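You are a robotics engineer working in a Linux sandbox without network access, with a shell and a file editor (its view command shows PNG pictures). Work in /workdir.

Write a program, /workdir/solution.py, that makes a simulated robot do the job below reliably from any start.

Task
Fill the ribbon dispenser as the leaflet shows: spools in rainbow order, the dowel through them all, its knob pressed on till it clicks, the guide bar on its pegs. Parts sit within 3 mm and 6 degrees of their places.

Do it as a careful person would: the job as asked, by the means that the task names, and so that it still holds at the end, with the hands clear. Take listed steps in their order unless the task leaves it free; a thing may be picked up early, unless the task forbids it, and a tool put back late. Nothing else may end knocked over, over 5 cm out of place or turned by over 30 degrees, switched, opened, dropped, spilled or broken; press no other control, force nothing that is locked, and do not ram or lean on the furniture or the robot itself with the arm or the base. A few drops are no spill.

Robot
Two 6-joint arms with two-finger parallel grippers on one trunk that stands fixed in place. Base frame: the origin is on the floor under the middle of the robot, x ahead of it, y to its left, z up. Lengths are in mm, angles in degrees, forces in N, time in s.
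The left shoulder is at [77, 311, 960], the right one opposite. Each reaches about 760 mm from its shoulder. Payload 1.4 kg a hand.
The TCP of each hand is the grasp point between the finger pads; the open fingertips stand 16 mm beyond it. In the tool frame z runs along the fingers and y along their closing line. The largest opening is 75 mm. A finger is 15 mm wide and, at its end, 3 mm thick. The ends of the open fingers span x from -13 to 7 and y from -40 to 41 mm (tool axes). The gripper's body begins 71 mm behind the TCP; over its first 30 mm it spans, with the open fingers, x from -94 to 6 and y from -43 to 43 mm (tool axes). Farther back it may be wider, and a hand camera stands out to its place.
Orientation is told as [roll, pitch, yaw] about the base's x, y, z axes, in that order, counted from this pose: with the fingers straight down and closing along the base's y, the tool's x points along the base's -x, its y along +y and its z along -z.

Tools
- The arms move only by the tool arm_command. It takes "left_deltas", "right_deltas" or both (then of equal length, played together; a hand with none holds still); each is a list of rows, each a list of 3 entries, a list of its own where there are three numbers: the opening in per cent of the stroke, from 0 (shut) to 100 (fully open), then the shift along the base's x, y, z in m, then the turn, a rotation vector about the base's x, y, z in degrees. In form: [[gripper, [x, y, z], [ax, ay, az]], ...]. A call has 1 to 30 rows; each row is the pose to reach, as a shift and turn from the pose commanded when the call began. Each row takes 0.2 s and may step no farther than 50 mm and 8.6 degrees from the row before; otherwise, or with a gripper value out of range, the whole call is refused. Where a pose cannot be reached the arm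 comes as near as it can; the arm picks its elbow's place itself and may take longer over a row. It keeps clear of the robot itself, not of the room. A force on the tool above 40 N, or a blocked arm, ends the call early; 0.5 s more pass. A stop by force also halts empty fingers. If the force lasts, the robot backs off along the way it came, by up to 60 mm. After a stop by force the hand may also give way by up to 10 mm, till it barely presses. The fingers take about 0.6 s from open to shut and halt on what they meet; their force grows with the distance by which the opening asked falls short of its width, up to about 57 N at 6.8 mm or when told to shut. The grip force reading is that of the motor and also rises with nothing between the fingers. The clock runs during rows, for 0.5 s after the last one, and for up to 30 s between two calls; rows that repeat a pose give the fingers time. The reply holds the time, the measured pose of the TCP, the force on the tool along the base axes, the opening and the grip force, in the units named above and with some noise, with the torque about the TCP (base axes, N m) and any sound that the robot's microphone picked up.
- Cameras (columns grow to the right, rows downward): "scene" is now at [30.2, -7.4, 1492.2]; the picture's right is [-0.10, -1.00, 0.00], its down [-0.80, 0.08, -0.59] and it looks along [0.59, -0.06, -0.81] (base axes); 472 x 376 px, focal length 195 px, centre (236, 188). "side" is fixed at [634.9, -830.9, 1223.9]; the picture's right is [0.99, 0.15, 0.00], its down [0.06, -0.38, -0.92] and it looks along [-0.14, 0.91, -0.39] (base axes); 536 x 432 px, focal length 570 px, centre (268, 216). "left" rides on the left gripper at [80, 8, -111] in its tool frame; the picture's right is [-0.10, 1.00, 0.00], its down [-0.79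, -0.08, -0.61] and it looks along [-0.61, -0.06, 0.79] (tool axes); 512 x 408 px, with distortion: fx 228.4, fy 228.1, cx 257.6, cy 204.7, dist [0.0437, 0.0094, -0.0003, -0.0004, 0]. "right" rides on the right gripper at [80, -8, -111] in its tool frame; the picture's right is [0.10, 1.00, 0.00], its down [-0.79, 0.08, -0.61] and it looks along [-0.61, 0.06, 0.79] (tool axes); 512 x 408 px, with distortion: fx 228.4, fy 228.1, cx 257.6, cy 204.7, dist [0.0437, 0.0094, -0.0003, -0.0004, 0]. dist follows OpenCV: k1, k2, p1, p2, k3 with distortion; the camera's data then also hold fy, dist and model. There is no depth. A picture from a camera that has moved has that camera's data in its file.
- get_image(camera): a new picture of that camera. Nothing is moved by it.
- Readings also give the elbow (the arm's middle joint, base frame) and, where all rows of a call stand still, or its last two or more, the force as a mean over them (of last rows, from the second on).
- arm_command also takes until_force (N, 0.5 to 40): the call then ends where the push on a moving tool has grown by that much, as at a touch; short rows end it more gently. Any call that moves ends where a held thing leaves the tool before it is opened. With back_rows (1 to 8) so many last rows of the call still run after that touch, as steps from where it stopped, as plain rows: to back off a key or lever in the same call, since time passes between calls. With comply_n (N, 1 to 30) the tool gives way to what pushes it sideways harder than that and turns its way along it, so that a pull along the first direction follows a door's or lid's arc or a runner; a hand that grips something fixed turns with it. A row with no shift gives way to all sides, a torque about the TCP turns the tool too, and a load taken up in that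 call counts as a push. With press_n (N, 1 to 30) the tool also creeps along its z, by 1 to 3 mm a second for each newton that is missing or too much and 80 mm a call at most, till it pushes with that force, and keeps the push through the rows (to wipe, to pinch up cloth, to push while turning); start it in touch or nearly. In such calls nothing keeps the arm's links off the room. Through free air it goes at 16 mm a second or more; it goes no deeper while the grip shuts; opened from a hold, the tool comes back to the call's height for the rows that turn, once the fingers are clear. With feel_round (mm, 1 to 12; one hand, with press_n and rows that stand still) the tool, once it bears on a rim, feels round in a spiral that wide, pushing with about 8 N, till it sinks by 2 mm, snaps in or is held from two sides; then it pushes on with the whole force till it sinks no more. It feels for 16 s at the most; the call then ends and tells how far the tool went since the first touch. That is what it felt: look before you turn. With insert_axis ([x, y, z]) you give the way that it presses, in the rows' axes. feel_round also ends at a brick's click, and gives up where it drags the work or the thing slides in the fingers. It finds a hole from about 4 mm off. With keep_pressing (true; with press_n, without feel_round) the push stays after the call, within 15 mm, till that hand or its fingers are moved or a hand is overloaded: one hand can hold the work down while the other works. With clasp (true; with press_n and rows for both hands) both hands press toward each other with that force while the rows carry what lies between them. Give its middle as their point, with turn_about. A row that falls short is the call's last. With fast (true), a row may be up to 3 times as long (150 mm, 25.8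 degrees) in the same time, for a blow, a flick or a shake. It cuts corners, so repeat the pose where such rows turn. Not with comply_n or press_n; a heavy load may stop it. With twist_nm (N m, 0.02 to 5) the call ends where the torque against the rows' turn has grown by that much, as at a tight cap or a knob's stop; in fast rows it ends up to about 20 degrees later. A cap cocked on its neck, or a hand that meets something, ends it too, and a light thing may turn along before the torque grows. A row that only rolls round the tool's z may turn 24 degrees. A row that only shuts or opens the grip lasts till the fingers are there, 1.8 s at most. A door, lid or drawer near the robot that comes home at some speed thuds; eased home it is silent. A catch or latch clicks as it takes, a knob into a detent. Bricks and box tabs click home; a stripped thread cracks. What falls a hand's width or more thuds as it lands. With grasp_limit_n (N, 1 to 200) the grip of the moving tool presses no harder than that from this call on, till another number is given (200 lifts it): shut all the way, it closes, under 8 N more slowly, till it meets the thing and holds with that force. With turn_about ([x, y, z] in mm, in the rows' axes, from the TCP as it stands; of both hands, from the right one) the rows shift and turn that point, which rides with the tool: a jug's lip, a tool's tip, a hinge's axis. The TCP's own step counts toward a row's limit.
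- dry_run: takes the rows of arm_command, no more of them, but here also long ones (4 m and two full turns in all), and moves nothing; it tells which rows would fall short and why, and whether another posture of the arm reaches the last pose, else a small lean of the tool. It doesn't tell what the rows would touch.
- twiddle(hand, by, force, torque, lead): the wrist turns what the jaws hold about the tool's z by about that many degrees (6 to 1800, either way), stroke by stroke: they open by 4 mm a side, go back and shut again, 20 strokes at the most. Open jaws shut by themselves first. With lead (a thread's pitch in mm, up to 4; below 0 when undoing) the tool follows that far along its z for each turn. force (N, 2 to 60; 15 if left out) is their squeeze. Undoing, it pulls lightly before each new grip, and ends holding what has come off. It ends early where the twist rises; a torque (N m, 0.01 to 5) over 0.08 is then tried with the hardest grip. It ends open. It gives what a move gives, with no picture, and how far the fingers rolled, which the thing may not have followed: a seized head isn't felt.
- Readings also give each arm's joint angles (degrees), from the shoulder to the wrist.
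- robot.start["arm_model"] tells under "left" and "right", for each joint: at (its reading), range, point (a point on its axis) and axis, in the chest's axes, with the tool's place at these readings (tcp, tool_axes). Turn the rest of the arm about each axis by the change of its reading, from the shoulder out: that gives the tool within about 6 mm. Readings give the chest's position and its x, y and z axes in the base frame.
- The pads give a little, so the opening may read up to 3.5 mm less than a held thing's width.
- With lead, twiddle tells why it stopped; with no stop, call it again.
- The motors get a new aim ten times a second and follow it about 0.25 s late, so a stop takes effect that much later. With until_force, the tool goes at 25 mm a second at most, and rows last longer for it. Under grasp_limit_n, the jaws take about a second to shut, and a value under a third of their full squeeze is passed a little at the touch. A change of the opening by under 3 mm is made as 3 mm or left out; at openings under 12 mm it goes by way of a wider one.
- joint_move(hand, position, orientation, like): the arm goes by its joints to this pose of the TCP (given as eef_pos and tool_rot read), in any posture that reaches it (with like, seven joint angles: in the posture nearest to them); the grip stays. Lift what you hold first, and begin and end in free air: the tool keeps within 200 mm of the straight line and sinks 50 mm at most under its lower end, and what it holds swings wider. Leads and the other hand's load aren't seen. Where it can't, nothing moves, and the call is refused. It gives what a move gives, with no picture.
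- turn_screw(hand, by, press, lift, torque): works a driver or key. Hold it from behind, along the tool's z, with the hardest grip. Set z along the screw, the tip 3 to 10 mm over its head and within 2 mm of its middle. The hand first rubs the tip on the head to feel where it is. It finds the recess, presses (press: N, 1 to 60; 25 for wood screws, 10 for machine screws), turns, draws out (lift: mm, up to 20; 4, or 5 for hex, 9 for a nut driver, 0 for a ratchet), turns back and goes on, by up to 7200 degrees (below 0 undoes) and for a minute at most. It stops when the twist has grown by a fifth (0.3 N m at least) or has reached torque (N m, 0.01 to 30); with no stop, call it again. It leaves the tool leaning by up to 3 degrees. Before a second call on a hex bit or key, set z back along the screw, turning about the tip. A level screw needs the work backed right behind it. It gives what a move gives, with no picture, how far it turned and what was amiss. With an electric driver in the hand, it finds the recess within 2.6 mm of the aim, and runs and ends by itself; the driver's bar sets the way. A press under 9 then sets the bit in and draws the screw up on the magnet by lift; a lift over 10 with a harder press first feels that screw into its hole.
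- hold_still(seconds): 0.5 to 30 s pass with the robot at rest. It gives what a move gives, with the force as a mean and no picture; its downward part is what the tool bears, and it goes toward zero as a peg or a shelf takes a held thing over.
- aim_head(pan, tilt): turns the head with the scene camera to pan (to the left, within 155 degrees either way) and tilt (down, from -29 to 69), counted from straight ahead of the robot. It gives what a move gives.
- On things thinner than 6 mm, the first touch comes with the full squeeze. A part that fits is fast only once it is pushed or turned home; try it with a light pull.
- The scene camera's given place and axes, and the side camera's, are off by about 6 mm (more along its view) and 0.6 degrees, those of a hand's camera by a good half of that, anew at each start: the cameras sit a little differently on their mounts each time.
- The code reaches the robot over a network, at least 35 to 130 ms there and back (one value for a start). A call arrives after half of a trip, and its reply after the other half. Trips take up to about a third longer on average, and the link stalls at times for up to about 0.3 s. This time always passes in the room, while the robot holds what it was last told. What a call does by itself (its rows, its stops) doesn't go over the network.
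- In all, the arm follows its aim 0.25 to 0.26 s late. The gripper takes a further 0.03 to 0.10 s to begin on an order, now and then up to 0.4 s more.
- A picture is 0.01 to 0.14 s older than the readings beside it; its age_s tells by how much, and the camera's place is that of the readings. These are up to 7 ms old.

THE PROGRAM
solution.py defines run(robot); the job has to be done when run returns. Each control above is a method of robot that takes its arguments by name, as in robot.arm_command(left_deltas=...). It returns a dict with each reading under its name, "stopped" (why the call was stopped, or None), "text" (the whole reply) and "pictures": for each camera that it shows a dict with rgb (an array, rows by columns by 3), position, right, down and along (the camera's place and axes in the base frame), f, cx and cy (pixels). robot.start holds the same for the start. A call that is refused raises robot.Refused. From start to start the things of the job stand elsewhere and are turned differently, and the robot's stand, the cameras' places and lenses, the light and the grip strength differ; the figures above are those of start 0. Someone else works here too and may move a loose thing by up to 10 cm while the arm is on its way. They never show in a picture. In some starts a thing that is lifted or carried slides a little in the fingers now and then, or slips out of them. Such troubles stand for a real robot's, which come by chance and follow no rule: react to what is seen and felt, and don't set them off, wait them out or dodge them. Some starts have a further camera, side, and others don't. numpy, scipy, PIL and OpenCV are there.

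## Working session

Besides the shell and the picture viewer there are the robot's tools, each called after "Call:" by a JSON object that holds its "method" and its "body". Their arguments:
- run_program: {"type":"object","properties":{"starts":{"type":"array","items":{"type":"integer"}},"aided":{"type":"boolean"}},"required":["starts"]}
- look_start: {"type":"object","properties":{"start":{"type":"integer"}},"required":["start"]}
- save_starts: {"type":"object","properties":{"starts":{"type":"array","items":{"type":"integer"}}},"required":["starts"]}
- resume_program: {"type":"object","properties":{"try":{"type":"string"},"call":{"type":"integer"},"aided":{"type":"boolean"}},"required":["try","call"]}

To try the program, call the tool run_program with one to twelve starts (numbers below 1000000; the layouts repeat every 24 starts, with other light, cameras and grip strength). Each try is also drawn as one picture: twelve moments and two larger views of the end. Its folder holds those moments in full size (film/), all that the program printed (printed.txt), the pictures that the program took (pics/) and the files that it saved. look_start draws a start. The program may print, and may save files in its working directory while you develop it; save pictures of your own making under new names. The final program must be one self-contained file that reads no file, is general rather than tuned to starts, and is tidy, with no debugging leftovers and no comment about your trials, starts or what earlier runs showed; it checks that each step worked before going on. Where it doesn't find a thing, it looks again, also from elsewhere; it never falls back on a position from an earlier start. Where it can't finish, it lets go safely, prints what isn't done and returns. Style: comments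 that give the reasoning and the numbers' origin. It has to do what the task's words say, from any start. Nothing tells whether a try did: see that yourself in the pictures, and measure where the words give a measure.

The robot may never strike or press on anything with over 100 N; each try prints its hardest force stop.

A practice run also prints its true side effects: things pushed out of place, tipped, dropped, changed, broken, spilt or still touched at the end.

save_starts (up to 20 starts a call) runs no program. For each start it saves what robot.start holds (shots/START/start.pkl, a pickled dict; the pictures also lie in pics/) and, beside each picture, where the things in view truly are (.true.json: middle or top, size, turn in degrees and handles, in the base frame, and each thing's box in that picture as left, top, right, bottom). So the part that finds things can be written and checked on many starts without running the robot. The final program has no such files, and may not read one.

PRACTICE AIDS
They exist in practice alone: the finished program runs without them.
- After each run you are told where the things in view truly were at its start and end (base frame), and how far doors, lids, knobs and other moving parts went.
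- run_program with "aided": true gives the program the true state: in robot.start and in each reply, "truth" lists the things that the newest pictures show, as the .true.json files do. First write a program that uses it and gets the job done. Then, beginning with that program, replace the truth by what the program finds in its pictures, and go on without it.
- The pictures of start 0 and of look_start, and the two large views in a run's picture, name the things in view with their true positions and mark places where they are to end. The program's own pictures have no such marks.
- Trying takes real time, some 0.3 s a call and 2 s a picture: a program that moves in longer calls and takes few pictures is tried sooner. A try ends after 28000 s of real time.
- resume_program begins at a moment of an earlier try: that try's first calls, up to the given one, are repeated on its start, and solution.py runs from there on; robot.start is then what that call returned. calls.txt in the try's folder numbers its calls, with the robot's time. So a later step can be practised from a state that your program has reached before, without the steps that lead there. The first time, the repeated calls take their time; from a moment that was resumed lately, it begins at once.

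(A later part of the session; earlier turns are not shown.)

```bash
cd /workdir; cat s/i_job.py
```

```text
# ------------------------------------------------------------------------------------------ job

STEPS = [*RAINBOW, 'dowel', 'knob', 'bar']
# How far the dowel is from home when its tip meets the near end plate, and when the shoulder behind
# the tip meets the near and the far one. The knob meets the tip 12 mm from home, the bar its pegs 10.7.
TIP_MEETS, SHOULDER_MEETS = 196, (184, 10)
SINK = 0.5  # the dowel's play in the end plates' holes


class Job(Hands):
    """The leaflet's steps."""

    def __init__(self, robot):
        super().__init__(robot)
        self.pressed_at = []  # the cradle's poses at which the knob has been tried

    def off_home(self, name):
        """How many mm and degrees a part is from its place in the cradle."""
        place = inv(HOMES[name]) @ self.world.between('cradle', name)
        tilt = angle(place[:3, 0] * (1 if name in ('dowel', 'knob') else np.sign(place[0, 0])), X)
        return norm(place[:3, 3]), max(tilt, angle(place[:3, 2], Z) if name == 'bar' else 0)

    def in_place(self, name):
        """A spool that isn't down in its slot lies on a divider, which is 19 mm higher. A bar that isn't
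        on its pegs lies 10 mm higher, or at least as far aside."""
        world = self.world
        if name != 'bar' and world.carrier('knob') == 'cradle':  # it locks the dowel and the spools in
            return True
        if name == 'knob' or name not in world.parts or world.misses[name] or world.carrier(name) in SIDE:
            return False
        if name == 'bar' and (world.between('cradle', name) - HOMES[name])[2, 3] > 2.5:
            return False
        return (np.array(self.off_home(name)) < {'spool': (6, 9), 'dowel': (2.5, 4), 'bar': (5, 4)}[kind(name)]).all()

    def seating(self, hand, turning=0):
        """The rating and the best of the load's like poses in the cradle, for the way in which it is held."""
        name, grasp = self.world.load(hand), self.planner.present_grasp(hand)
        ratings, seats = self.planner.settings(hand, name, grasp, [OTHER[hand]], 2, turning)
        return ratings[0], seats[0]

    def seat_for(self, hand, turning=0):
        rating, seat = self.seating(hand, turning)
        if rating == -np.inf:
            raise Failed(f'the {self.world.load(hand)} can not be put in as it is held')
        return seat

    def empty_hands(self, but=None):
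        """A dowel that is well into the cradle is left there."""
        for hand in SIDE:
            if self.world.load(hand) in (None, but):
                continue
            if self.world.load(hand) == 'dowel' and self.engagement(hand) > 120:
                self.leave_dowel(hand)
            else:
                self.set_down(hand)

    def pick(self, name, putters=tuple(SIDE)):
        """Gets a part into a hand that can put it in, by way of the table if need be. Returns the hand."""
        self.empty_hands(name)
        for _ in range(3):
            hand = self.world.carrier(name)
            if hand not in SIDE:
                hand = self.fetch(name, putters)
            if hand in putters and self.seating(hand)[0] > -np.inf:
                return hand
            self.set_down(hand, putters)
        raise Failed(f'no grasp serves to put the {name} in')

    def carrying(self, hand, place):
        """The tool's pose that brings its load to a pose in the cradle's frame."""
        return self.world.pose('cradle') @ place @ self.world.between(self.world.load(hand), hand)

    def doubt_in_cradle(self, name, point):
        """The covariance of a part's point along the cradle's axes."""
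        world, axes = self.world, self.world.between('cradle', name)[:3, :3]
        return axes @ world.doubt(lambda x: inv(world.pose('cradle', x)) @ world.pose(name, x) @ shift(point)) @ axes.T

    def least_sure(self, name, point):
        """The direction across the dowel's line, in the cradle's axes, along which a part's point is least sure."""
        return np.r_[0, np.linalg.eigh(self.doubt_in_cradle(name, point)[1:, 1:])[1][:, -1]]

    def watch(self, eye, name, point, on_part, on_cradle, busy, anew=False):
        """The idle hand looks at a fit, across the direction in which a point of the part is least sure, or
        anew, across its last line of sight. It stays where it is if that will do, and goes elsewhere if the
        picture leaves the fit unsure. Where it has no good view, the busy hand's own camera helps out."""
        world = self.world
        spreads, axes = np.linalg.eigh(self.doubt_in_cradle(name, point))
        axis, weight = axes[:, -1], np.clip(2 * np.sqrt(spreads[-1]) - 0.8, 0, 1.5)
        if anew:
            axis, weight = unit((apply(inv(world.pose('cradle')), world.camera(eye)[:3, 3]) - BORE) * [0, 1, 1]), 2.5
        axis = world.pose('cradle')[:3, :3] @ axis
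        groups = [apply(world.pose(name), on_part), apply(world.pose('cradle'), on_cradle)]
        for staying in (-0.3 if anew else 0.45, -0.5, -1):
            def liking(q, rays):
                way = norm(q - world.q[eye])
                return staying * (way < 1 + 20 * (staying < 0)) - way / 800 - weight * (rays @ axis) ** 2

            q, worth = self.viewpoint(eye, groups, 190, liking, busy)
            self.travel(eye, q)
            cameras = [eye, OTHER[eye]] if worth < 0.3 else [eye]
            seen = set.union(*(self.study(self.rig.picture(hand), ('cradle', name)) for hand in cameras))
            if 'cradle' in seen and (name in seen or np.trace(self.doubt_in_cradle(name, point)) < 3 ** 2):
                return
        self.confirm('cradle', 'cradle' in seen)

    # The spools.

    def lay_spool(self, name):
        world, hand = self.world, self.pick(name)
        seat = self.seat_for(hand)
        # On the way down it keeps to the middle between the end plate and its neighbours.
        slot = seat[0, 3]
        walls = [-PLATE[0] - 11.1, PLATE[0] + 11.1] + [HOMES[spool][0, 3] for spool in RAINBOW if self.in_place(spool)]
        left, right = (min([34] + [side * (wall - slot) for wall in walls if side * (wall - slot) > 0])
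                       for side in (-1, 1))
        aside = (right - left) / 2

        def goal(x=aside, z=BORE[2] + 64):
            return self.carrying(hand, moved(seat, [x, 0, z - seat[2, 3]]))

        self.approach(hand, 'cradle', goal)
        seat = self.seat_for(hand, 0.01)  # now that the grip has been seen
        if norm(turn_of(inv(world.tool(hand)) @ goal())) > 20:
            self.come(hand, goal())
        if abs(world.between('cradle', name)[0, 3] - slot - aside) > 1.2:  # there may be only 3 mm to spare
            self.slide(hand, goal())
        self.slide(hand, goal(aside, BORE[2] + 25))
        self.look(hand, 'cradle', name)
        if abs(aside) > 1:
            self.slide(hand, goal(0, BORE[2] + 24))
        # Held up more than 13 mm short, it rides on a divider. Lower down it is in its slot, wedged by a
        # degree or two of tilt, and drops home when it is let go.
        for stroke in (5, 8, 0):
            self.slide(hand, goal(0, seat[2, 3]), 8, 30)
            height = world.between('cradle', name)[2, 3]
            if height < BORE[2] + 13:
                break
            if not stroke:
                raise Failed(f'the {name} spool did not go down into its slot')
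            self.rub(hand, goal(0, height), 0 * X, -0.5 * Z, stroke * X, (0, 0))
        drop = (HOMES[name] - world.between('cradle', name))[2, 3]
        world.put(name, 'cradle', moved(world.pose(name), drop * Z), spread(2, 4))
        world.nudge('cradle', 1, 0.5)
        self.release(hand, name, 7)

    # The dowel.

    def dowel_out(self):
        """How far the dowel still has to go."""
        return self.world.between('cradle', 'dowel')[0, 3] - HOMES['dowel'][0, 3]

    def pin_dowel(self):
        """The holes that the dowel has entered leave it only so much play."""
        world, out = self.world, self.dowel_out()
        for x, entered in zip((87, -87), SHOULDER_MEETS):
            def in_hole(state):
                dowel = inv(world.pose('cradle', state)) @ world.pose('dowel', state)
                return shift(-BORE) @ dowel @ shift((x - 102 - out) * X)

            if out < entered + 9:
                world.pin(in_hole, [1000] + [0.5 if out < entered - 2 else 1.2] * 2)

    def watch_dowel(self, hand, seat, to, anew=False):
        """Looks at the dowel from where the idle hand won't be in the way till it is `to` from home.
        Returns how far out it is."""
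        world, out = self.world, self.dowel_out()
        outside = np.outer([1, 0.8, 0.4], -np.clip(out + 5, 14, 204) * X) + 5 * seat[2, :3]
        busy = [world.readings_for(hand, self.carrying(hand, moved(seat, at * X))) for at in (out, to)]
        tops = [[87, 11, 68], [30, 11, 65], [-20, 11, 65]]
        self.watch(OTHER[hand], 'dowel', DOWEL_TIP * X * (out > TIP_MEETS - 3), outside, tops, busy, anew)
        self.pin_dowel()
        return self.dowel_out()

    def start_dowel(self, hand):
        """Puts the tip into the near end plate, where it has 1.5 mm of play all round. If a plain poke misses,
        the fit is looked at from elsewhere, and the tip feels for the hole with less than slides the cradle."""
        world, seat, tip = self.world, self.seat_for(hand), DOWEL_TIP * X

        def goal(out, up=0):
            return self.carrying(hand, moved(seat, [out, 0, up]))

        self.look(hand, 'dowel')
        self.come(hand, goal(230, 30))
        self.look(hand, 'dowel')
        self.watch_dowel(hand, seat, 200)
        for tried in range(4):
            self.slide(hand, goal(TIP_MEETS + 10), 12, 12)
            for looks in range(3):
                self.look(hand, 'dowel')
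                self.watch_dowel(hand, seat, 170, tried > 0 and looks == 0)
                if np.trace(self.doubt_in_cradle('dowel', tip)[1:, 1:]) < 0.9 ** 2:
                    break
            self.slide(hand, goal(TIP_MEETS + 5), 4)
            if tried:
                stroke = apply(turn(90 * (tried - 1) * X), 7 * self.least_sure('dowel', tip))
                self.rub(hand, goal(TIP_MEETS), tip, -0.5 * X, stroke, (0, 1.8, -1.8))
            else:
                self.trim(hand, goal(TIP_MEETS + 5), apply(world.between(hand, 'dowel'), [tip]), 1.5)
            self.slide(hand, goal(TIP_MEETS - 7), 3, 15)
            world.add_doubt('cradle', spread([3, 1.5, 0], [0, 0, 1.5]))
            if self.watch_dowel(hand, seat, 130) < TIP_MEETS - 3:
                return
            world.add_doubt('dowel', spread(0.5, 1))
        raise Failed('the tip did not find the hole')

    def work_in(self, hand, catch, centring):
        """Works the dowel's square shoulder past the edge that it meets at `catch`. The cradle slides at under 1 N,
        so a plain push would only shove it. A sway that dies away leaves the cradle in line with the dowel;
        then a slow nod under a light push finds the height."""
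        before, grip = (catch + 2.5 - self.dowel_out()) * X, self.world.between('dowel', hand)[:3, 3]
        sways = [(2, row(before, (-1) ** i * sway * Z)) for i, sway in enumerate(np.arange(2.4, 0.7, -0.2))] * centring
        nod = [(count, row(before - by * X, tilt * Y, -0.5 * X))
               for count, by, tilt in ((4, 2.5, -1.2), (11, 4, 1.2), (11, 5.5, -1.2), (3, 7, 0))]
        rows, start = course(row(), [(2, row(before)), *sways, (2, row(before)), *nod]), self.world.tool(hand)
        for part in np.split(rows, [-29]):
            self.feel(hand, start, grip, part)

    def push_dowel(self, hand, end):
        """Pushes it in by stages till it is `end` from home. After each stage a look tells whether the
        dowel went in or took the cradle along."""
        world, (near, far) = self.world, SHOULDER_MEETS
        seat = HOMES['dowel'] @ turn(twist_of(world.between('cradle', 'dowel'))[3] * X)
        stages = (near - 6, near), (125, None), (75, None), (26, None), (far + 5, None), (far - 6, far), (0, None)
        for to, catch in stages:
            to = max(to, end)
            for tried in itertools.count():
                before = self.dowel_out()
                if before < to + (4.5 if to else 1.5):
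                    break
                if tried == (4 if catch else 2):
                    if self.engagement(hand) > 120:  # a new grip is free of the twist that may jam it
                        self.leave_dowel(hand)
                    raise Failed(f'the dowel is stuck {before:.0f} mm short')
                if catch or tried:
                    self.work_in(hand, catch or before, bool(catch))
                else:
                    goal = self.carrying(hand, moved(seat, (to or -1) * X))
                    self.slide(hand, goal, min(2 + (before - to) / 8, 8), 15)
                world.add_doubt('cradle', spread([2 + (before - to) / 5, 1.5, 0], [0, 0, 1.5]))
                self.watch_dowel(hand, seat, max(to - 60, 0))

    def leave_dowel(self, hand):
        """Let go, it sinks by its play in the holes. Where it seems to be beyond home, it is unsure by so much."""
        world, out = self.world, self.dowel_out()
        place = world.pose('cradle') @ moved(HOMES['dowel'], [max(out, 0), 0, -SINK])
        world.put('dowel', 'cradle', place, spread([max(-out, 1.5), 0.3, 0.3], 0.15 if out < 9 else 1))
        self.let_go(hand, world.opening[hand] + 10)
        self.look(hand, 'dowel')

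    def grip_dowel(self, hands, choices, push=0):
        """Grips the dowel that lies in the cradle, fit for a push, by the first choice that serves.
        A choice is some grasps and the motions that are to follow. Returns the hand."""
        world, force = self.world, -push * self.world.pose('cradle')[:3, 0]
        for ease, (grasps, then) in itertools.product(EASES, choices):
            options = []
            for hand in hands:
                ignore = [] if push else [OTHER[hand]]
                ratings, poses = self.planner.takings(hand, 'dowel', grasps, ignore, then, force, ease)
                ratings = ratings - grasps.costs
                options.append((ratings.max(), hand, poses[ratings.argmax()]))
            rating, hand, grasp = max(options, key=lambda option: option[0])
            if rating > -np.inf:
                break
        else:
            self.inspect('dowel')  # it may lie otherwise than is thought
            raise Failed('no grasp for the dowel in the cradle')
        if not push:
            self.park(OTHER[hand])
        self.close_on(hand, 'dowel', grasps.width, grasp, ease)
        self.hold(hand, 'dowel')
        world.nudge('cradle', 1.5, 1.5)
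        self.look(hand, 'cradle')
        self.pin_dowel()
        return hand

    def thread_dowel(self, name):
        """Goes on from wherever the dowel is. Where the fingers that brought it would meet the end plate,
        it is left sticking out, and the next round takes it by its head, or else nearer to that."""
        world, hand = self.world, self.world.carrier(name)
        if hand == 'cradle':
            self.empty_hands()
            self.locate(name)
            gains = [(grasps, self.dowel_out() - self.planner.shortfall(grasps).min()) for grasps in GRASPS[name]]
            hand = self.grip_dowel(SIDE, [(grasps, [(shift(-gain * world.pose('cradle')[:3, 0]), [])])
                                          for grasps, gain in gains if grasps is HEAD or gain > 20])
        elif hand not in SIDE or not self.engagement(hand) or self.dowel_out() > TIP_MEETS - 3:
            hand = self.pick(name)
            self.start_dowel(hand)
        short = self.planner.shortfall(self.planner.present_grasp(hand))[0]
        self.push_dowel(hand, max(short, 26) if short > 3 else 0)
        self.leave_dowel(hand)

    # The cradle.

    def slide_cradle(self, target):
        """Slides it over the table to a pose, by an end plate."""
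        world = self.world
        self.empty_hands()
        way = line(world.pose('cradle'), target, 8)
        if self.planner.bar_in_way(way):
            self.set_down(self.fetch('bar', SIDE, way), SIDE, way)
        for ease in EASES:
            rating, hand, grasp = self.planner.sliding(target, (), ease)
            if rating > -np.inf:
                break
        else:
            raise Failed('no grasp for the cradle')
        self.park(OTHER[hand])
        self.close_on(hand, 'cradle', PLATES.width, grasp, ease)
        world.nudge('cradle', 2, 1.5)
        self.look(hand, 'cradle')
        held = world.between('cradle', hand)
        try:
            # The joints trail by 7 mm under the drag; the hand then goes back to where the cradle has got to.
            path = self.path_through(hand, line(world.pose('cradle'), target, 20) @ held)
            self.go(hand, paced(hand, path, 8, 2.5), 30)
            self.rig.relax(hand)
        finally:
            T = world.tool(hand) @ inv(held)
            flat = turn(turn_of(T) * Z, [*T[:2, 3], TABLE_Z])
            world.put('cradle', 'table', flat, spread([3, 3, 0.05], [0.02, 0.02, 3]))
            self.look(hand, 'cradle')
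            self.let_go(hand, STROKE)
        self.confirm('cradle', self.inspect('cradle'))

    # The knob.

    def knob_out(self, hand):
        """How far the knob still has to go; more than 4 mm aside, it has slipped past the tip.
        Each hand sees how its part stands to the cradle."""
        self.look(hand, 'knob', 'cradle')
        self.look(OTHER[hand], 'cradle')
        off = self.world.between('dowel', 'knob')[:3, 3] + 204 * X
        return abs(off[0]) + 2 * max(norm(off[1:]) - 4, 0)

    def squeeze(self, hand, force):
        """Both hands push toward each other and ease off again. That takes one call, since an arm that still
        presses hard at a call's end counts as blocked."""
        count, push = int(force / 2) + 2, row(push=force * X)
        self.feel_through(hand, self.world.tool(hand), 10 * X, [(count, push), (2, push), (count // 2 + 1, row())])

    def clicked(self):
        return 'snap' in self.rig.heard or 'click' in self.rig.heard

    def slip_knob_on(self, hand, goal):
        """Once on the tip the knob goes to within 7 mm of home under 3 N and a wobble; off it, it stays 12 mm out."""
        world, phases = self.world, np.arange(16) * np.pi / 4
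        wobble = course(row(3 * X, push=1.5 * X), [(16, row(6 * X, push=3 * X)), (3, row(6 * X))])
        wobble[:16, 4:6] = np.linspace(3, 1, 16)[:, None] * np.c_[np.cos(phases), np.sin(phases)]
        for aside in (0, 0, 2.5, -2.5, 4.5, -4.5):
            self.slide(hand, goal(18), 4, 15)
            self.look(hand, 'knob', 'cradle')
            self.pin_dowel()
            touching = goal(12, 0, aside)
            self.hook(hand, touching, 10 * X, 1.2 * X, -Z)
            self.feel(hand, touching, 10 * X, wobble)
            world.nudge('cradle', 1, 0.5)
            if self.knob_out(hand) < 8.5:
                return
            world.nudge('knob', 1, 2)
        raise Failed('the knob did not find the tip')

    def press_knob(self, name):
        """One hand holds the dowel's head, which would else slide out, and the other presses."""
        world = self.world
        hand, place = self.planner.pressing(self.pressed_at)
        self.pressed_at.append(place)
        if not np.allclose(place, world.pose('cradle')):
            self.slide_cradle(place)
        if self.dowel_out() > 3.5:
            self.fit('dowel')
        other, seat = OTHER[hand], self.seat_for(self.pick(name, [hand]))

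        def goal(out, up=0, aside=0):
            return self.carrying(hand, moved(seat, [-out, aside, up - SINK]))

        self.approach(hand, 'cradle', lambda: goal(40, 25), helped=True)  # its own camera may hang low
        self.slide(hand, goal(26))
        self.look(hand, name)
        for _ in range(3):
            on_knob, on_cradle = [12 * X, 7 * X + 11 * seat[2, :3]], [[-102, 11, 41], [-87, 11, 68], [-30, 11, 65]]
            self.watch(other, name, 10 * X, on_knob, on_cradle, [])
            if (doubt := np.sqrt(np.trace(self.doubt_in_cradle(name, 10 * X)))) < 0.7:
                break
        if doubt > 2:
            raise Failed('it can not be seen how the knob is held')
        self.grip_dowel([other], [(HEAD, [])], PRESS)
        try:
            self.look(hand, name)
            self.rig.heard = ''
            self.slip_knob_on(hand, goal)
            for force in (PRESS, 1.25 * PRESS, 1.5 * PRESS):
                if not self.clicked():
                    self.squeeze(hand, force)
            if not self.clicked() and self.knob_out(hand) > 3:
                raise Failed('the knob does not go home')
            world.put(name, 'cradle', world.pose('cradle') @ HOMES[name], spread(1.5, 2))
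            self.let_go(hand, 32)
        finally:
            self.withdraw(hand)
            world.nudge('cradle', 2, 1)
            self.look(other, 'cradle')
            self.leave_dowel(other)

    # The bar.

    def hang_bar(self, hand, touching):
        """Its top tilts away from the spools. A rocking that dies away then works both holes down."""
        rocking = [(2, row(-(3 + i / 2) * Z, (-1) ** i * (1 - i / 10) * np.array([3, 0.7, 0.7]), -1.5 * Z))
                   for i in range(8)]
        self.hook(hand, touching, -10 * Z, -1.2 * Z, Y)
        self.feel(hand, touching, -10 * Z, course(row(2 * (Y - Z), push=-1.5 * Z), rocking + [(3, row(-6 * Z))]))

    def set_bar(self, name):
        world, hand = self.world, self.pick(name)
        seat, holes = self.seat_for(hand), np.array([[-70, 0, 0], [70, 0, 0]])

        def goal(up, aside=0):
            return self.carrying(hand, moved(seat, [aside, 0, up]))

        def height():
            on_bar, on_cradle = [[x, 0, 10] for x in (-80, -50, 50, 80)], [[x, 11, 68] for x in (-87, 0, 87)]
            self.watch(OTHER[hand], name, holes[0], on_bar, on_cradle, [world.readings_for(hand, goal(0))])
            return (world.between('cradle', name) - HOMES[name])[2, 3]

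        self.approach(hand, 'cradle', lambda: goal(60))
        self.slide(hand, goal(16))
        for _ in range(3):
            self.look(hand, name)
            height()
            if np.trace(self.doubt_in_cradle(name, holes[0])) < 0.6 ** 2:
                break
        for aside in (0, 0, 2.5, -2.5, 4, -4):
            self.slide(hand, goal(15), 3, 15)
            self.look(hand, name)
            self.hang_bar(hand, goal(10.7, aside))
            world.nudge('cradle', 2, 1)
            self.look(hand, name)
            if height() < 8:
                break
        else:
            raise Failed('the bar did not find its pegs')
        self.slide(hand, goal(-2), 2, 15)
        world.put(name, 'cradle', world.pose(name), spread(1.5, 2))
        world.nudge('cradle', 2, 1)
        self.release(hand, name, 9)

    # The whole.

    def stand_back(self):
        for hand in [*SIDE] * 2:
            with contextlib.suppress(*SETBACKS):
                if not self.world.load(hand):
                    self.park(hand)

    def persist(self, what, step, done, rounds=8):
        """Repeats a step till it has worked. Each round starts from what is known then, and from the third on
        with the empty hands out of the way. A grip that has failed twice is given up for a new one."""
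        for tried in range(rounds):
            if done():
                return
            if tried > 1:
                self.stand_back()
            try:
                self.locate('cradle')
                if tried and tried % 2 == 0:
                    self.empty_hands()
                step()
            except SETBACKS as why:
                print(f'{what}: {why}')
        if not done():
            raise Failed(f'{what}: given up')

    def fit(self, name):
        ways = {'spool': self.lay_spool, 'dowel': self.thread_dowel, 'knob': self.press_knob, 'bar': self.set_bar}

        def step():
            self.locate(name)
            if not self.in_place(name):
                ways[kind(name)](name)

        self.persist(name, step, lambda: self.in_place(name))
        if name in RAINBOW:
            self.world.put(name, 'cradle', self.world.pose('cradle') @ HOMES[name], spread([0.6, 0.3, 0.3], 1.5))

    def review(self, names):
        """Looks at the parts till each has been seen or missed."""
        while names:
            if not self.inspect(names[len(names) // 2]):
                self.world.misses[names[len(names) // 2]] = 1
            names = [name for name in names if name not in self.seen and not self.world.misses[name]]

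    def begin(self):
        for picture in list(self.rig.pictures.values()):
            self.study(picture)
        self.persist('the parts', lambda: self.search(list(SHAPES)), lambda: all(map(self.world.knows, SHAPES)))

    def fill(self):
        """The dowel will lock the spools in, so they are looked over once more when all six are laid."""
        for name in RAINBOW:
            self.fit(name)
        with contextlib.suppress(*SETBACKS):
            self.review(RAINBOW)
        for name in RAINBOW:
            self.fit(name)

    def close(self):
        stood = self.world.pose('cradle')

        def move_back():
            """Not quite all the way, as the bar may lie close beside the old place."""
            way = line(self.world.pose('cradle'), stood, 21)
            self.slide_cradle(next(T for T in way if alike(stood, T, 20, 12)))

        self.fit('dowel')
        self.fit('knob')
        try:  # to well within the 50 mm and 30 degrees that a thing may end from its place
            self.persist('moving the cradle back', move_back,
                         lambda: alike(stood, self.world.pose('cradle'), 35, 20), 3)
        except Failed as why:
            print(why)
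        self.fit('bar')

    def retire(self):
        """Puts down what is still held and takes both hands away."""
        for _ in range(2):
            with contextlib.suppress(*SETBACKS):
                self.empty_hands()
        for hand in SIDE:
            with contextlib.suppress(*SETBACKS):
                if self.world.load(hand):
                    self.lower(hand)
        self.stand_back()

    def report(self):
        undone = [name for name in STEPS if not self.in_place(name)]
        if 'knob' not in undone and not self.clicked():
            undone.append('knob (it is on, but no click was heard)')
        print('Not done: ' + ', '.join(undone) if undone else 'The dispenser is filled.')
```

```bash
cd /workdir; sed -n 228,290p s/d_world.py
```

```text
        after, self.x = self.x, before
        return after, (covariance + covariance.T) / 2, surprise

    def fit(self, picture, place, prior, points, targets, normals, width, biases):
        """Moves a pose, within its prior (mean, covariance), till its edge points lie on their targets.
        Each column of `biases` is an error that the edges may share, in pixels."""
        mean, stiffness = prior[0], np.linalg.inv(prior[1] + 1e-6 * np.eye(6))
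        for last in (False, False, False, True):
            offs = [((picture.project(apply(place, points + step)) - targets) * normals).sum(1)
                    for step in (0, *0.01 * np.eye(3))]
            slope = (np.transpose(offs[1:]) - offs[0][:, None]) / 0.01
            rows = np.c_[slope, np.radians(np.cross(points, slope))]
            weight = 1 / (1 + (offs[0] / width) ** 2) / 0.4 ** 2  # an edge is found to 0.4 pixels
            shared = biases.T * weight
            explained = (shared @ rows).T @ np.linalg.solve(shared @ biases + np.eye(len(shared)), shared)
            weighted = rows.T * weight - explained
            information, pull = weighted @ rows, weighted @ offs[0]
            if last:
                return place, information, pull, offs[0]
            force = pull + stiffness @ twist_of(inv(mean) @ place)
            place = place @ twist(-np.linalg.solve(information + stiffness, force))

    def scene_as_if(self, hand, name, place):
        """The camera's pose and the scene, with the state bent as little as puts the part at that place."""
        before = self.x
        self.x = self.learn(hand, name, Sighting(place, 1e4 * np.eye(6), np.zeros(6), 0, 0))[0]
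        camera, scene = self.camera(hand), self.scene()
        self.x = before
        scene[name] = (SHAPES[name], camera @ place)
        return camera, scene

    def probes(self, picture, name, camera, scene):
        """The part's edge points that the picture should show between two different paints: the points,
        their directions, the two paints, and for a silhouette the side on which the part ends."""
        place = inv(camera) @ scene[name][1]
        points, directions = SHAPES[name].outline(inv(place)[:3, 3])
        uv, normal = picture.across(apply(place, points), directions @ place[:3, :3].T)
        # Edges on the table are left out: the shadow there makes a part look larger.
        keep = np.flatnonzero(picture.sees(apply(place, points)) & (apply(scene[name][1], points)[:, 2] > TABLE_Z + 2))
        keep = keep[np.unique(np.c_[uv[keep] // 2, np.abs(normal[keep, 0]) > 0.7], axis=0, return_index=True)[1]]
        points, directions, uv, normal = points[keep], directions[keep], uv[keep], normal[keep]
        if not len(keep):
            return points, directions, keep, keep, keep
        rays = picture.rays(np.vstack([uv + pixels * normal for pixels in (-1.6, -0.4, 0.4, 1.6)])) @ camera[:3, :3].T
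        depth, paint, owner = (values.reshape(4, -1) for values in cast(camera[:3, 3], rays, scene))
        steps = norm(np.diff(CHROMA[paint], axis=0))
        keep = (steps[[0, 2]].max(0) < 0.35 * steps[1]) & (paint != PAINT['black']).all(0)
        keep &= (depth[1:3].min(0) > norm(apply(place, points)) - 4) & (owner[1:3] == name).any(0)
        falls_away = np.trunc(np.clip((depth[2] - depth[1]) / 4, -1, 1))
        outward = np.where(owner[1] != owner[2], np.where(owner[1] == name, 1, -1), falls_away)
        return points[keep], directions[keep], paint[1, keep], paint[2, keep], outward[keep]

    def sight(self, picture, name, place, prior):
        """Fits the part's edges, starting from a place that is right to a few pixels."""
        for reach in (4, 2):
            camera, scene = self.scene_as_if(picture.hand, name, place)
            points, directions, before, after, outward = self.probes(picture, name, camera, scene)
            if len(points) < 10:
                return Sighting(place, np.zeros((6, 6)), np.zeros(6), 0, len(points))
            # A strong colour bleeds into a weak one and a bright part into its ground, by some 0.2 pixels;
            # and the part may be 0.1 mm stouter or slimmer than its model.
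            biases = np.c_[0.2 * np.sign(norm(CHROMA[before]) - norm(CHROMA[after])), 0.15 * outward,
                           0.1 * outward * picture.matrix[0, 0] / apply(place, points)[:, 2]]
```

```bash
cd /workdir; cat s/h_hands.py
```

```text
# ---------------------------------------------------------------------------------------- hands

# Places on the table within the arms' reach, for keeping track of a search.
SPOTS = np.array([(x, y, TABLE_Z + 20.0) for x in range(0, 800, 30) for y in range(-600, 900, 30)
                  if x > 170 or abs(y) > 450])
# The way out of the cradle for each kind of part, and how far along it the part is free.
EXITS = {'spool': (Z, 58), 'dowel': (X, 202), 'knob': (-X, 15), 'bar': (Z, 13)}


def course(start, legs):
    """Rows on straight legs. A leg is its number of rows and the values at its end."""
    ends = [np.array(end, float) for _, end in [(0, start), *legs]]
    return np.concatenate([np.linspace(a, b, rows + 1)[1:] for (rows, _), a, b in zip(legs, ends, ends[1:])])


def row(by=0 * Z, spin=0 * Z, push=0 * Z):
    return np.hstack([by, spin, push])


class Hands:
    """Moving, looking, gripping and letting go."""

    def __init__(self, robot):
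        self.rig = Rig(robot)
        self.world = self.rig.world
        self.room = Room(self.world)
        self.planner = Planner(self.room)
        self.unseen = np.ones(len(SPOTS))
        self.seen = set()  # the parts that the last picture showed

    # Moving.

    def check_grips(self):
        for hand in SIDE:
            if (load := self.world.load(hand)) and self.world.opening[hand] < 3:
                self.world.lose(load)
                raise Failed(f'the {load} slipped out of the {hand} hand')

    def go(self, hand, path, give=7.0):
        """Follows a path. The arm yields some 5 mm for each newton, so if it comes to rest
        more than `give` mm short, it has met something."""
        give += 12 * (self.rig.guesses[hand] == 0)
        for rows in (path, path[-1:]):
            stopped = self.rig.follow(hand, rows)
            self.check_grips()
            if stopped:
                raise Failed(f'the {hand} hand was stopped ({stopped})')
            short = norm((tool_at(hand, path[-1]) - tool_at(hand, self.world.q[hand]))[:3, 3])
            if short < give:
                return
        self.rig.relax(hand)
        self.rig.guesses[hand] = 0  # or else its aim is not what it was thought to be
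        raise Failed(f'the {hand} hand was held up {short:.0f} mm short')

    def path_through(self, hand, poses):
        """The readings for poses that begin at the present one. The joints' slack follows their way."""
        way = self.world.way[hand]
        last = self.rig.ways(hand, self.world.readings_for(hand, poses, way))[-1]
        path = self.world.readings_for(hand, poses, np.linspace(way, last, len(poses)))
        if leeway(path).min() < min(leeway(path[0]), 0) - 1:
            raise Failed(f'the {hand} hand is at the end of its reach')
        return path

    def slide(self, hand, T, step=12.0, give=7.0):
        """Straight to a pose, by so many mm a row."""
        self.go(hand, paced(hand, self.path_through(hand, line(self.world.tool(hand), T, 12)), step, step / 3), give)

    def engagement(self, hand):
        """How deep the hand's load is in the cradle, on the dowel or on the pegs; 0 if it is free."""
        name = self.world.load(hand)
        if not name:
            return 0
        (axis, free), off = EXITS[kind(name)], (self.world.between('cradle', name) - HOMES[name])[:3, 3]
        return max(free - off @ axis, 0) if norm(np.cross(off, axis)) < 20 else 0

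    def free_hands(self):
        return [hand for hand in SIDE if not self.engagement(hand)]

    def withdraw(self, hand):
        """Takes the load back the way it came."""
        world, depth = self.world, self.engagement(hand)
        if depth:
            axis = world.pose('cradle')[:3, :3] @ EXITS[kind(world.load(hand))][0]
            self.slide(hand, moved(world.tool(hand), (depth + 10) * axis), 6, 15)

    def travel(self, hand, q):
        if np.abs(q - self.world.q[hand]).max() > 1.5:
            self.withdraw(hand)
            self.go(hand, self.room.route(hand, q), 12)
            # Near the stretch, or twice its friction's band off its aim, the arm may still be swinging.
            if q[2] < 50 or np.abs(q - self.world.q[hand])[:3].max() > 0.8:
                self.rig.rest([hand])

    def come(self, hand, T):
        """To a pose, by whatever way is free."""
        q = self.world.readings_for(hand, T)
        if leeway(q) < -1:
            raise Failed(f'the {hand} hand is at the end of its reach')
        self.travel(hand, q)

    def park(self, hand):
        self.travel(hand, PARKED[hand])

    def trim(self, hand, T, points, within):
        """Brings points of the tool's frame to where the pose T puts them, to within so many mm.
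        Where a shake makes it worse, the hand touches something."""
        world, bias, before = self.world, 0, np.inf
        for _ in range(5):
            off = norm(apply(world.tool(hand), points) - apply(T, points)).max()
            if off < within or off > max(before, 2 * within):
                return
            q = world.readings_for(hand, T)
            self.rig.shake(hand, q + bias)
            bias, before = np.clip(bias + 0.5 * (q - world.q[hand]), -0.3, 0.3), off

    def feel(self, hand, zero, point, rows):
        """Moves the load in touch with the work. A row is a shift from the tool's pose `zero`, a turn about a point
        of the load, and that point's push, all in the cradle's axes. A hand that holds the dowel pushes against it."""
        world, other, axes = self.world, OTHER[hand], self.world.pose('cradle')[:3, :3]
        point, rows = apply(world.between(hand, world.load(hand)), point), rows[[*range(len(rows)), -1]]
        frame, forces = pose(axes, apply(zero, point)), rows[:, 6:] @ axes.T
        pushes = {hand: (self.path_through(hand, frame @ twist(rows[:, :6]) @ inv(frame) @ zero), point, forces)}
        if world.load(other) == 'dowel':
            pushes[other] = np.tile(world.q[other], (len(rows), 1)), world.between(other, 'dowel')[:3, 3], -forces
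        self.rig.press(pushes)
        self.check_grips()

    def feel_through(self, hand, zero, point, legs):
        """The same on straight legs from where the hand is."""
        here = (self.world.tool(hand) - zero)[:3, 3] @ self.world.pose('cradle')[:3, :3]
        self.feel(hand, zero, point, course(row(here), legs))

    def rub(self, hand, touching, point, push, stroke, asides):
        """Draws a point of the load to and fro over a hole under a light push, each stroke so many mm aside.
        At the tool's pose `touching` it would just enter."""
        side = unit(np.cross(push, stroke))
        ends = [end * (-1) ** i * stroke + aside * side for i, aside in enumerate(asides) for end in (-1, 1)]
        legs = [(count, row(end, push=push)) for count, end in zip([4, 6, 1, 6, 1, 6], ends)]
        self.feel_through(hand, touching, point, legs + [(3, row(push=push))])

    def hook(self, hand, touching, point, push, drag):
        """Puts the load's hole over a pin that it fits closely. Tilted, the hole's rim is drawn onto the pin,
        catches there and centres itself from up to 3 mm aside; then the load is set straight.
        The friction on the pin is about as great as the push, and has to be pulled against."""
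        world, ahead = self.world, unit(push)
        frame = pose(world.pose('cradle')[:3, :3], apply(touching @ world.between(hand, world.load(hand)), point))
        tilts = np.outer([15, 12, 9, 6], np.cross(ahead, drag))
        room = leeway(world.readings_for(hand, frame @ turn(tilts, -4 * ahead) @ inv(frame) @ touching))
        tilt = tilts[np.argmax(np.minimum(room, 2))]
        poised, landed = row(-4 * ahead - 3.5 * drag, tilt), row(-3.5 * drag, tilt, push)
        caught = row(ahead + 4 * drag, tilt, push + drag)
        straight = row(2 * ahead + 2 * drag, push=1.25 * push + 0.3 * drag)
        legs = [(5, poised), (4, landed), (1, landed), (9, caught), (2, caught), (7, straight)]
        self.feel_through(hand, touching, point, legs)

    # Looking.

    def study(self, picture, wanted=()):
        world = self.world
        self.seen = seen = world.study(picture, wanted)
        if sum(world.carrier(name) == 'cradle' for name in seen) > 2:  # the spools in it tell where it is
            seen.add('cradle')
            world.misses['cradle'] = 0
        if 'cradle' in seen and world.carrier('dowel') == 'cradle':  # and it tells where the hidden dowel is
            seen.add('dowel')
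        self.room.update()
        spots = apply(inv(world.camera(picture.hand)), SPOTS)
        self.unseen *= 1 - 0.7 * (picture.sees(spots) & (norm(spots) < 550))
        return seen

    def look(self, hand, *wanted):
        """Takes a picture, and tells whether it shows all that is wanted."""
        return set(wanted) <= self.study(self.rig.picture(hand), wanted)

    def in_view(self, hand, q, points):
        """For each posture and point: is the point in the clear part of the picture, and how far is it?"""
        sights = apply(inv(self.world.tool(hand, q=q)), points) - LENS[hand][:3, 3]
        slopes = sights[..., :2] / np.maximum(sights[..., 2:], 1)
        return (slopes[..., 0] < 0) & (slopes[..., 0] > -0.62) & (np.abs(slopes[..., 1]) < 0.9), norm(sights)

    def search(self, names):
        """Looks over the table till the parts are found: first around where they were, or near the others.
        Every second look follows up a glimpse, if there is one, from nearer by."""
        world = self.world
        self.unseen[:] = np.maximum(self.unseen, 0.5 * any(name in world.parts for name in names))

        def around(places, mm):
            return np.exp(-0.5 * (norm(SPOTS[:, None, :2] - np.array(places)[:, :2]).min(1) / mm) ** 2)

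        for looks in range(16):
            missing = [name for name in names if not world.knows(name)]
            if not missing:
                return
            lost = [name for name in missing if name in world.parts]
            glimpses = [world.glimpses.pop(name) for name in missing if name in world.glimpses and looks % 2]
            if glimpses:
                self.survey(around(glimpses, 25) + 1e-9, 240, 320, missing if looks > 7 else lost)
            else:
                hints = [world.pose(name)[:3, 3] for name in lost or world.parts] or [(450, 100)]
                weights = self.unseen ** 2 * (around(hints, 70 + 15 * looks if lost else 170) + 0.002)
                self.survey(weights, 260, 420, missing if looks > 7 else lost)
        missing = [name for name in names if not world.knows(name)]
        if missing:
            raise Failed('not found: ' + ', '.join(missing))

    def survey(self, weights, near, far, wanted):
        """Takes the picture that shows most of the weighted spots from so many mm away."""
        world, options = self.world, []
        targets = world.random.choice(SPOTS, 4, p=weights / weights.sum())
        for hand, target in itertools.product(self.free_hands(), targets):
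            q = self.room.views(hand, target, near, far)
            q = q[self.room.clearance_at(hand, q) > 25] if len(q) else q
            if len(q):
                T = world.tool(hand, q=q)
                clear, distance = self.in_view(hand, q, SPOTS)
                # Steep views part the spools of a row best. The unknown is kept 110 mm below the gripper.
                steep = np.clip((T[:, 2, 3:] - TABLE_Z + 100) / distance - 0.45, 0, 0.35)
                centres, radii = self.room.balls(T, STROKE, self.room.held(hand))
                high = (centres[..., 2] - radii).min(1) > TABLE_Z + 110
                gain = (clear * (distance < 1.25 * far) * steep) @ weights * high
                gain *= (0.4 if world.load(hand) else 1) / (1 + norm(q - world.q[hand]) / 300)
                options.append((gain.max(), hand, q[gain.argmax()]))
        gain, hand, q = max(options, key=lambda option: option[0], default=(0, None, None))
        if gain > 0:
            self.travel(hand, q)
            self.look(hand, *wanted)

    def viewpoint(self, hand, groups, near, liking, busy=()):
        """The posture with the freest sight of some groups of points, and its worth, to which liking(q, rays)
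        adds. It keeps clear of the other arm's coming postures, `busy`."""
        world, other, points = self.world, OTHER[hand], np.vstack(groups)
        rooms = [self.room] + [self.room.supposing(other, posture) for posture in busy]
        scene = {name: entry for name, entry in world.scene().items() if name != hand}

        def best_of(q, count):
            eyes = apply(world.tool(hand, q=q), LENS[hand][:3, 3])
            clear, distance = self.in_view(hand, q, points)
            for i, point in enumerate(points):
                rays, arm = unit(eyes - point), arm_balls(other, world.q[other]) - point
                reach = np.clip(rays @ arm.T, 0, distance[:, i, None])
                clear[:, i] &= cast(point + 4 * rays.mean(0), rays, scene)[0] > distance[:, i] - 10
                clear[:, i] &= norm(reach[..., None] * rays[:, None] - arm).min(1) > ARM_RADIUS
            ends = np.cumsum([len(group) for group in groups[:-1]], dtype=int)
            shares = [group.mean(1) for group in np.split(clear, ends, 1)]
            # From under 35 degrees the parts stand against things that have no model, not against the mat.
            rays = unit(points.mean(0) - eyes)
            worth = np.mean(shares, 0) + 0.5 * np.min(shares, 0) - np.abs(distance.mean(1) - near) / 500
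            worth += liking(q, rays) - 5 * np.maximum(rays[:, 2] + 0.57, 0) - 0.3 * np.maximum(3 - leeway(q), 0)
            rated = np.full(len(q), -np.inf)  # clearance is slow to reckon, so only for those that may still win
            for some in np.array_split(np.argsort(-worth), len(q) // 60 + 1):
                if worth[some[0]] > rated.max():
                    lacks = [np.maximum(24 - room.clearance_at(hand, q[some]), 0) for room in rooms]
                    rated[some] = worth[some] - 0.1 * sum(lacks)
            order = np.argsort(-rated)[:count]
            return q[order], rated[order]

        views = self.room.views(hand, points.mean(0), near - 30, near + 170)
        q, worth = best_of(np.vstack([world.q[hand], PARKED[hand], views]), 8)
        for degrees in (8, 4):
            q, worth = best_of(np.vstack([q, q.repeat(40, 0) + world.random.normal(0, degrees, (40 * len(q), 6))]), 5)
        return q[0], worth[0]

    def inspect(self, name, hand=None, like=None, way=0.4 * Z):
        """Looks closely at a part, if possible from a posture like the given one, and along a direction
        whose length tells how much that matters. Returns the hand that saw it, if one did."""
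        world, options = self.world, []
        points = np.array([world.pose(name)[:3, 3]]) + (45 * Z if name == 'cradle' else 0)
        for hand in [hand] if hand else self.free_hands():
            near = world.q[hand] if like is None else like
            q, worth = self.viewpoint(hand, [points], 220, lambda q, rays: np.abs(rays @ way) - norm(q - near) / 200)
            options.append((worth - 0.4 * bool(world.load(hand)), hand, q))
        _, hand, q = max(options, key=lambda option: option[0])
        self.travel(hand, q)
        return self.look(hand, name) and hand

    def examine_knob(self):
        """The knob's outline is much the same however it lies. So it is looked at from above and,
        unless it plainly stands on its hole, from two sides."""
        world, scores = self.world, 0.1 * (np.arange(len(KNOB_LIES)) == 0)
        for way in (Z, X, Y):
            hand = self.inspect('knob', way=4 * way)
            self.confirm('knob', hand)
            worlds, fits = zip(*(world.try_knob(self.rig.pictures[hand], lie) for lie in KNOB_LIES))
            scores = scores + fits
            world.become(worlds[scores.argmax()])
            if scores[0] > scores[1:].max() + 0.2:
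                return

    def examine_bar(self):
        """A look from the side tells which way the labels of a fallen bar face."""
        hand = self.inspect('bar', way=4 * np.cross(Z, self.world.pose('bar')[:3, 0]))
        self.confirm('bar', hand and self.world.discover(self.rig.pictures[hand], 'bar', range(len(LIES['bar']))))

    def locate(self, name):
        """Makes sure of a part that was missed: by a closer look, or else by a search."""
        world = self.world
        if world.misses[name] == 1 and world.carrier(name) in ('table', 'cradle') and not self.inspect(name):
            world.lose(name)
        self.search([name])

    def approach(self, hand, name, goal, helped=False):
        """To the pose goal(), which depends on a part, and a look at that part, if need be with the other hand's
        help. If the arm's errors there are still unsure by over 4 mm, it first looks from further off."""
        world, planned = self.world, goal()
        q = world.readings_for(hand, planned)
        if np.trace(world.doubt(lambda x: inv(world.tool(hand, x, q)) @ world.pose(name, x))) > 4 ** 2:
            self.confirm(name, self.inspect(name, hand, q))
            self.expect(name, planned, goal(), 40, 20)
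        self.come(hand, goal())
        self.confirm(name, self.look(hand, name) or helped and self.inspect(name, OTHER[hand]))

    def confirm(self, name, seen):
        if not seen:
            self.world.misses[name] += 1
            raise Failed(f'the {name} was not seen where it was expected')

    @staticmethod
    def expect(name, planned, found, mm, degrees):
        if not alike(planned, found, mm, degrees):
            raise Failed(f'the {name} lies otherwise than planned')

    # Gripping.

    def close_on(self, hand, name, width, grasp, ease):
        """Grips a part; `grasp` is the tool's pose in the part's frame, planned with this ease."""
        world, rig = self.world, self.rig

        def goal(back=50):
            return world.pose(name) @ grasp @ shift(-back * Z)

        def gap(opening):
            poses = np.array([goal(back) for back in (0, 20, 50)])
            return self.room.clearance(hand, poses, opening, None, [name], 6.0).min()

        openings = [min(width + extra, STROKE) for extra in (22, 16, 12, 9, 6)]
        rig.grip[hand] = max(openings, key=lambda opening: min(gap(opening), (opening - width) / 2))
        self.approach(hand, name, goal)
        try:
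            for back in (22, 0):
                self.expect(name, world.tool(hand), goal(back + 25), 15, 10)
                if gap(width + 6) < -3 - ease:
                    raise Failed(f'the fingers have no room at the {name}')
                self.slide(hand, goal(back))
                if back:
                    self.look(hand, name)
            self.trim(hand, goal(0), np.zeros((1, 3)), 3)
            if abs(rig.set_grip(hand, 0) - width + 1.5) > 3.5:
                raise Failed(f'the fingers shut to {world.opening[hand]:.0f} mm on the {name}')
        except Failed:
            world.nudge(name, 5, 8)
            self.let_go(hand, rig.grip[hand] or width + 8)
            raise
        self.room.admit(name)

    def hold(self, hand, name):
        """From now on the part rides on the hand. The pads have centred it and turned it parallel to them."""
        world = self.world
        place = world.between(hand, name)
        if name == 'bar':
            face = place[:3, np.abs(place[1, :3]).argmax()]
            across = np.cross(face, Y) * np.sign(face[1])
        else:
            across = np.cross(place[:3, 0], place[:3, 0] * [1, 0, 1])
        pinch = apply(place, (inv(place)[:3, 3] @ X) * X)
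        place = shift(pinch * [1, 0, 1]) @ turn(np.degrees(across)) @ shift(-pinch) @ place
        from_pinch = np.vstack([lever(place[:3, 3] - pinch * [1, 0, 1]), np.eye(6)[3:]])
        covariance = from_pinch @ spread([1.5, 0.3, 1.5], [0.6, 2, 0.6]) @ from_pinch.T
        world.put(name, hand, world.tool(hand) @ place, along(place, covariance))

    def get_clear(self, hand, first):
        """Moves by a short first leg, which frees the hand, and then on by 33 mm: in the same direction
        if there is room and reach for that, else up and aside."""
        world, start = self.world, self.world.tool(hand)
        free = moved(start, first)
        onward = [33 * unit(first), 33 * Z, *(33 * Z + 30 * turns(Z, range(0, 360, 45))[:, :3, 0])]

        def ease(way):
            q = world.readings_for(hand, way[4:])
            return min(self.room.clearance_at(hand, q).min(), leeway(q).min(), 2)

        way = max((np.vstack([line(start, free, 3), line(free, moved(free, by), 8)]) for by in onward), key=ease)
        self.go(hand, paced(hand, self.path_through(hand, way), 12, 4), 9)

    def let_go(self, hand, opening):
        self.rig.set_grip(hand, opening)
        self.get_clear(hand, -15 * self.world.tool(hand)[:3, 2])

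    def release(self, hand, name, wider):
        """Lets a part go by opening so many mm, and makes sure that it is there: from elsewhere if it is hidden."""
        self.let_go(hand, self.world.opening[hand] + wider)
        self.confirm(name, self.look(hand, name) or self.inspect(name))

    def fetch(self, name, putters, berths=()):
        """Takes a part, if possible so that one of the putters can put it in, or else out of the way of the
        cradle's `berths`. Returns the hand."""
        self.locate(name)
        if name == 'knob':
            self.examine_knob()
        elif name == 'bar' and self.world.pose(name)[2, 2] < 0.9:
            self.examine_bar()
        for ease in EASES:
            rating, hand, width, grasp = self.planner.best_grasp(name, putters, ease, berths)
            if rating > -np.inf:
                break
        else:
            self.world.misses[name] = 1
            raise Failed(f'no grasp for the {name}')
        self.park(OTHER[hand])
        self.close_on(hand, name, width, grasp, ease)
        self.hold(hand, name)
        self.get_clear(hand, 12 * Z)
        return hand

    def set_down(self, hand, putters=tuple(SIDE), berths=()):
        """Puts the load down for a while."""
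        world, name = self.world, self.world.load(hand)
        self.withdraw(hand)
        self.look(hand, name)
        place = self.planner.resting_place(hand, putters, berths)

        def goal(up):
            return moved(self.planner.letting_go(hand, place), up * Z)

        if OTHER[hand] in self.free_hands():
            self.park(OTHER[hand])
        self.come(hand, goal(45))
        self.look(hand, name)
        self.slide(hand, goal(12))
        self.slide(hand, goal(-1), 4, 12)
        aside, tilt = (world.pose(name) - place)[:3, 3] * [1, 1, 0], 1 if name in BEDS else 0.2
        world.put(name, 'table', moved(place, aside), along(place, spread([3, 3, 0.5], [tilt, tilt, 4])))
        self.release(hand, name, 8)

    def lower(self, hand):
        """Where no good place for the load is found, it is let go on whatever lies below it."""
        world, name = self.world, self.world.load(hand)
        if not self.engagement(hand):
            height = apply(world.pose(name), SHAPES[name].corners)[:, 2].min() - TABLE_Z
            with contextlib.suppress(Failed):
                self.slide(hand, moved(world.tool(hand), -height * Z), 8)
        world.lose(name)
        self.let_go(hand, world.opening[hand] + 8)
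```

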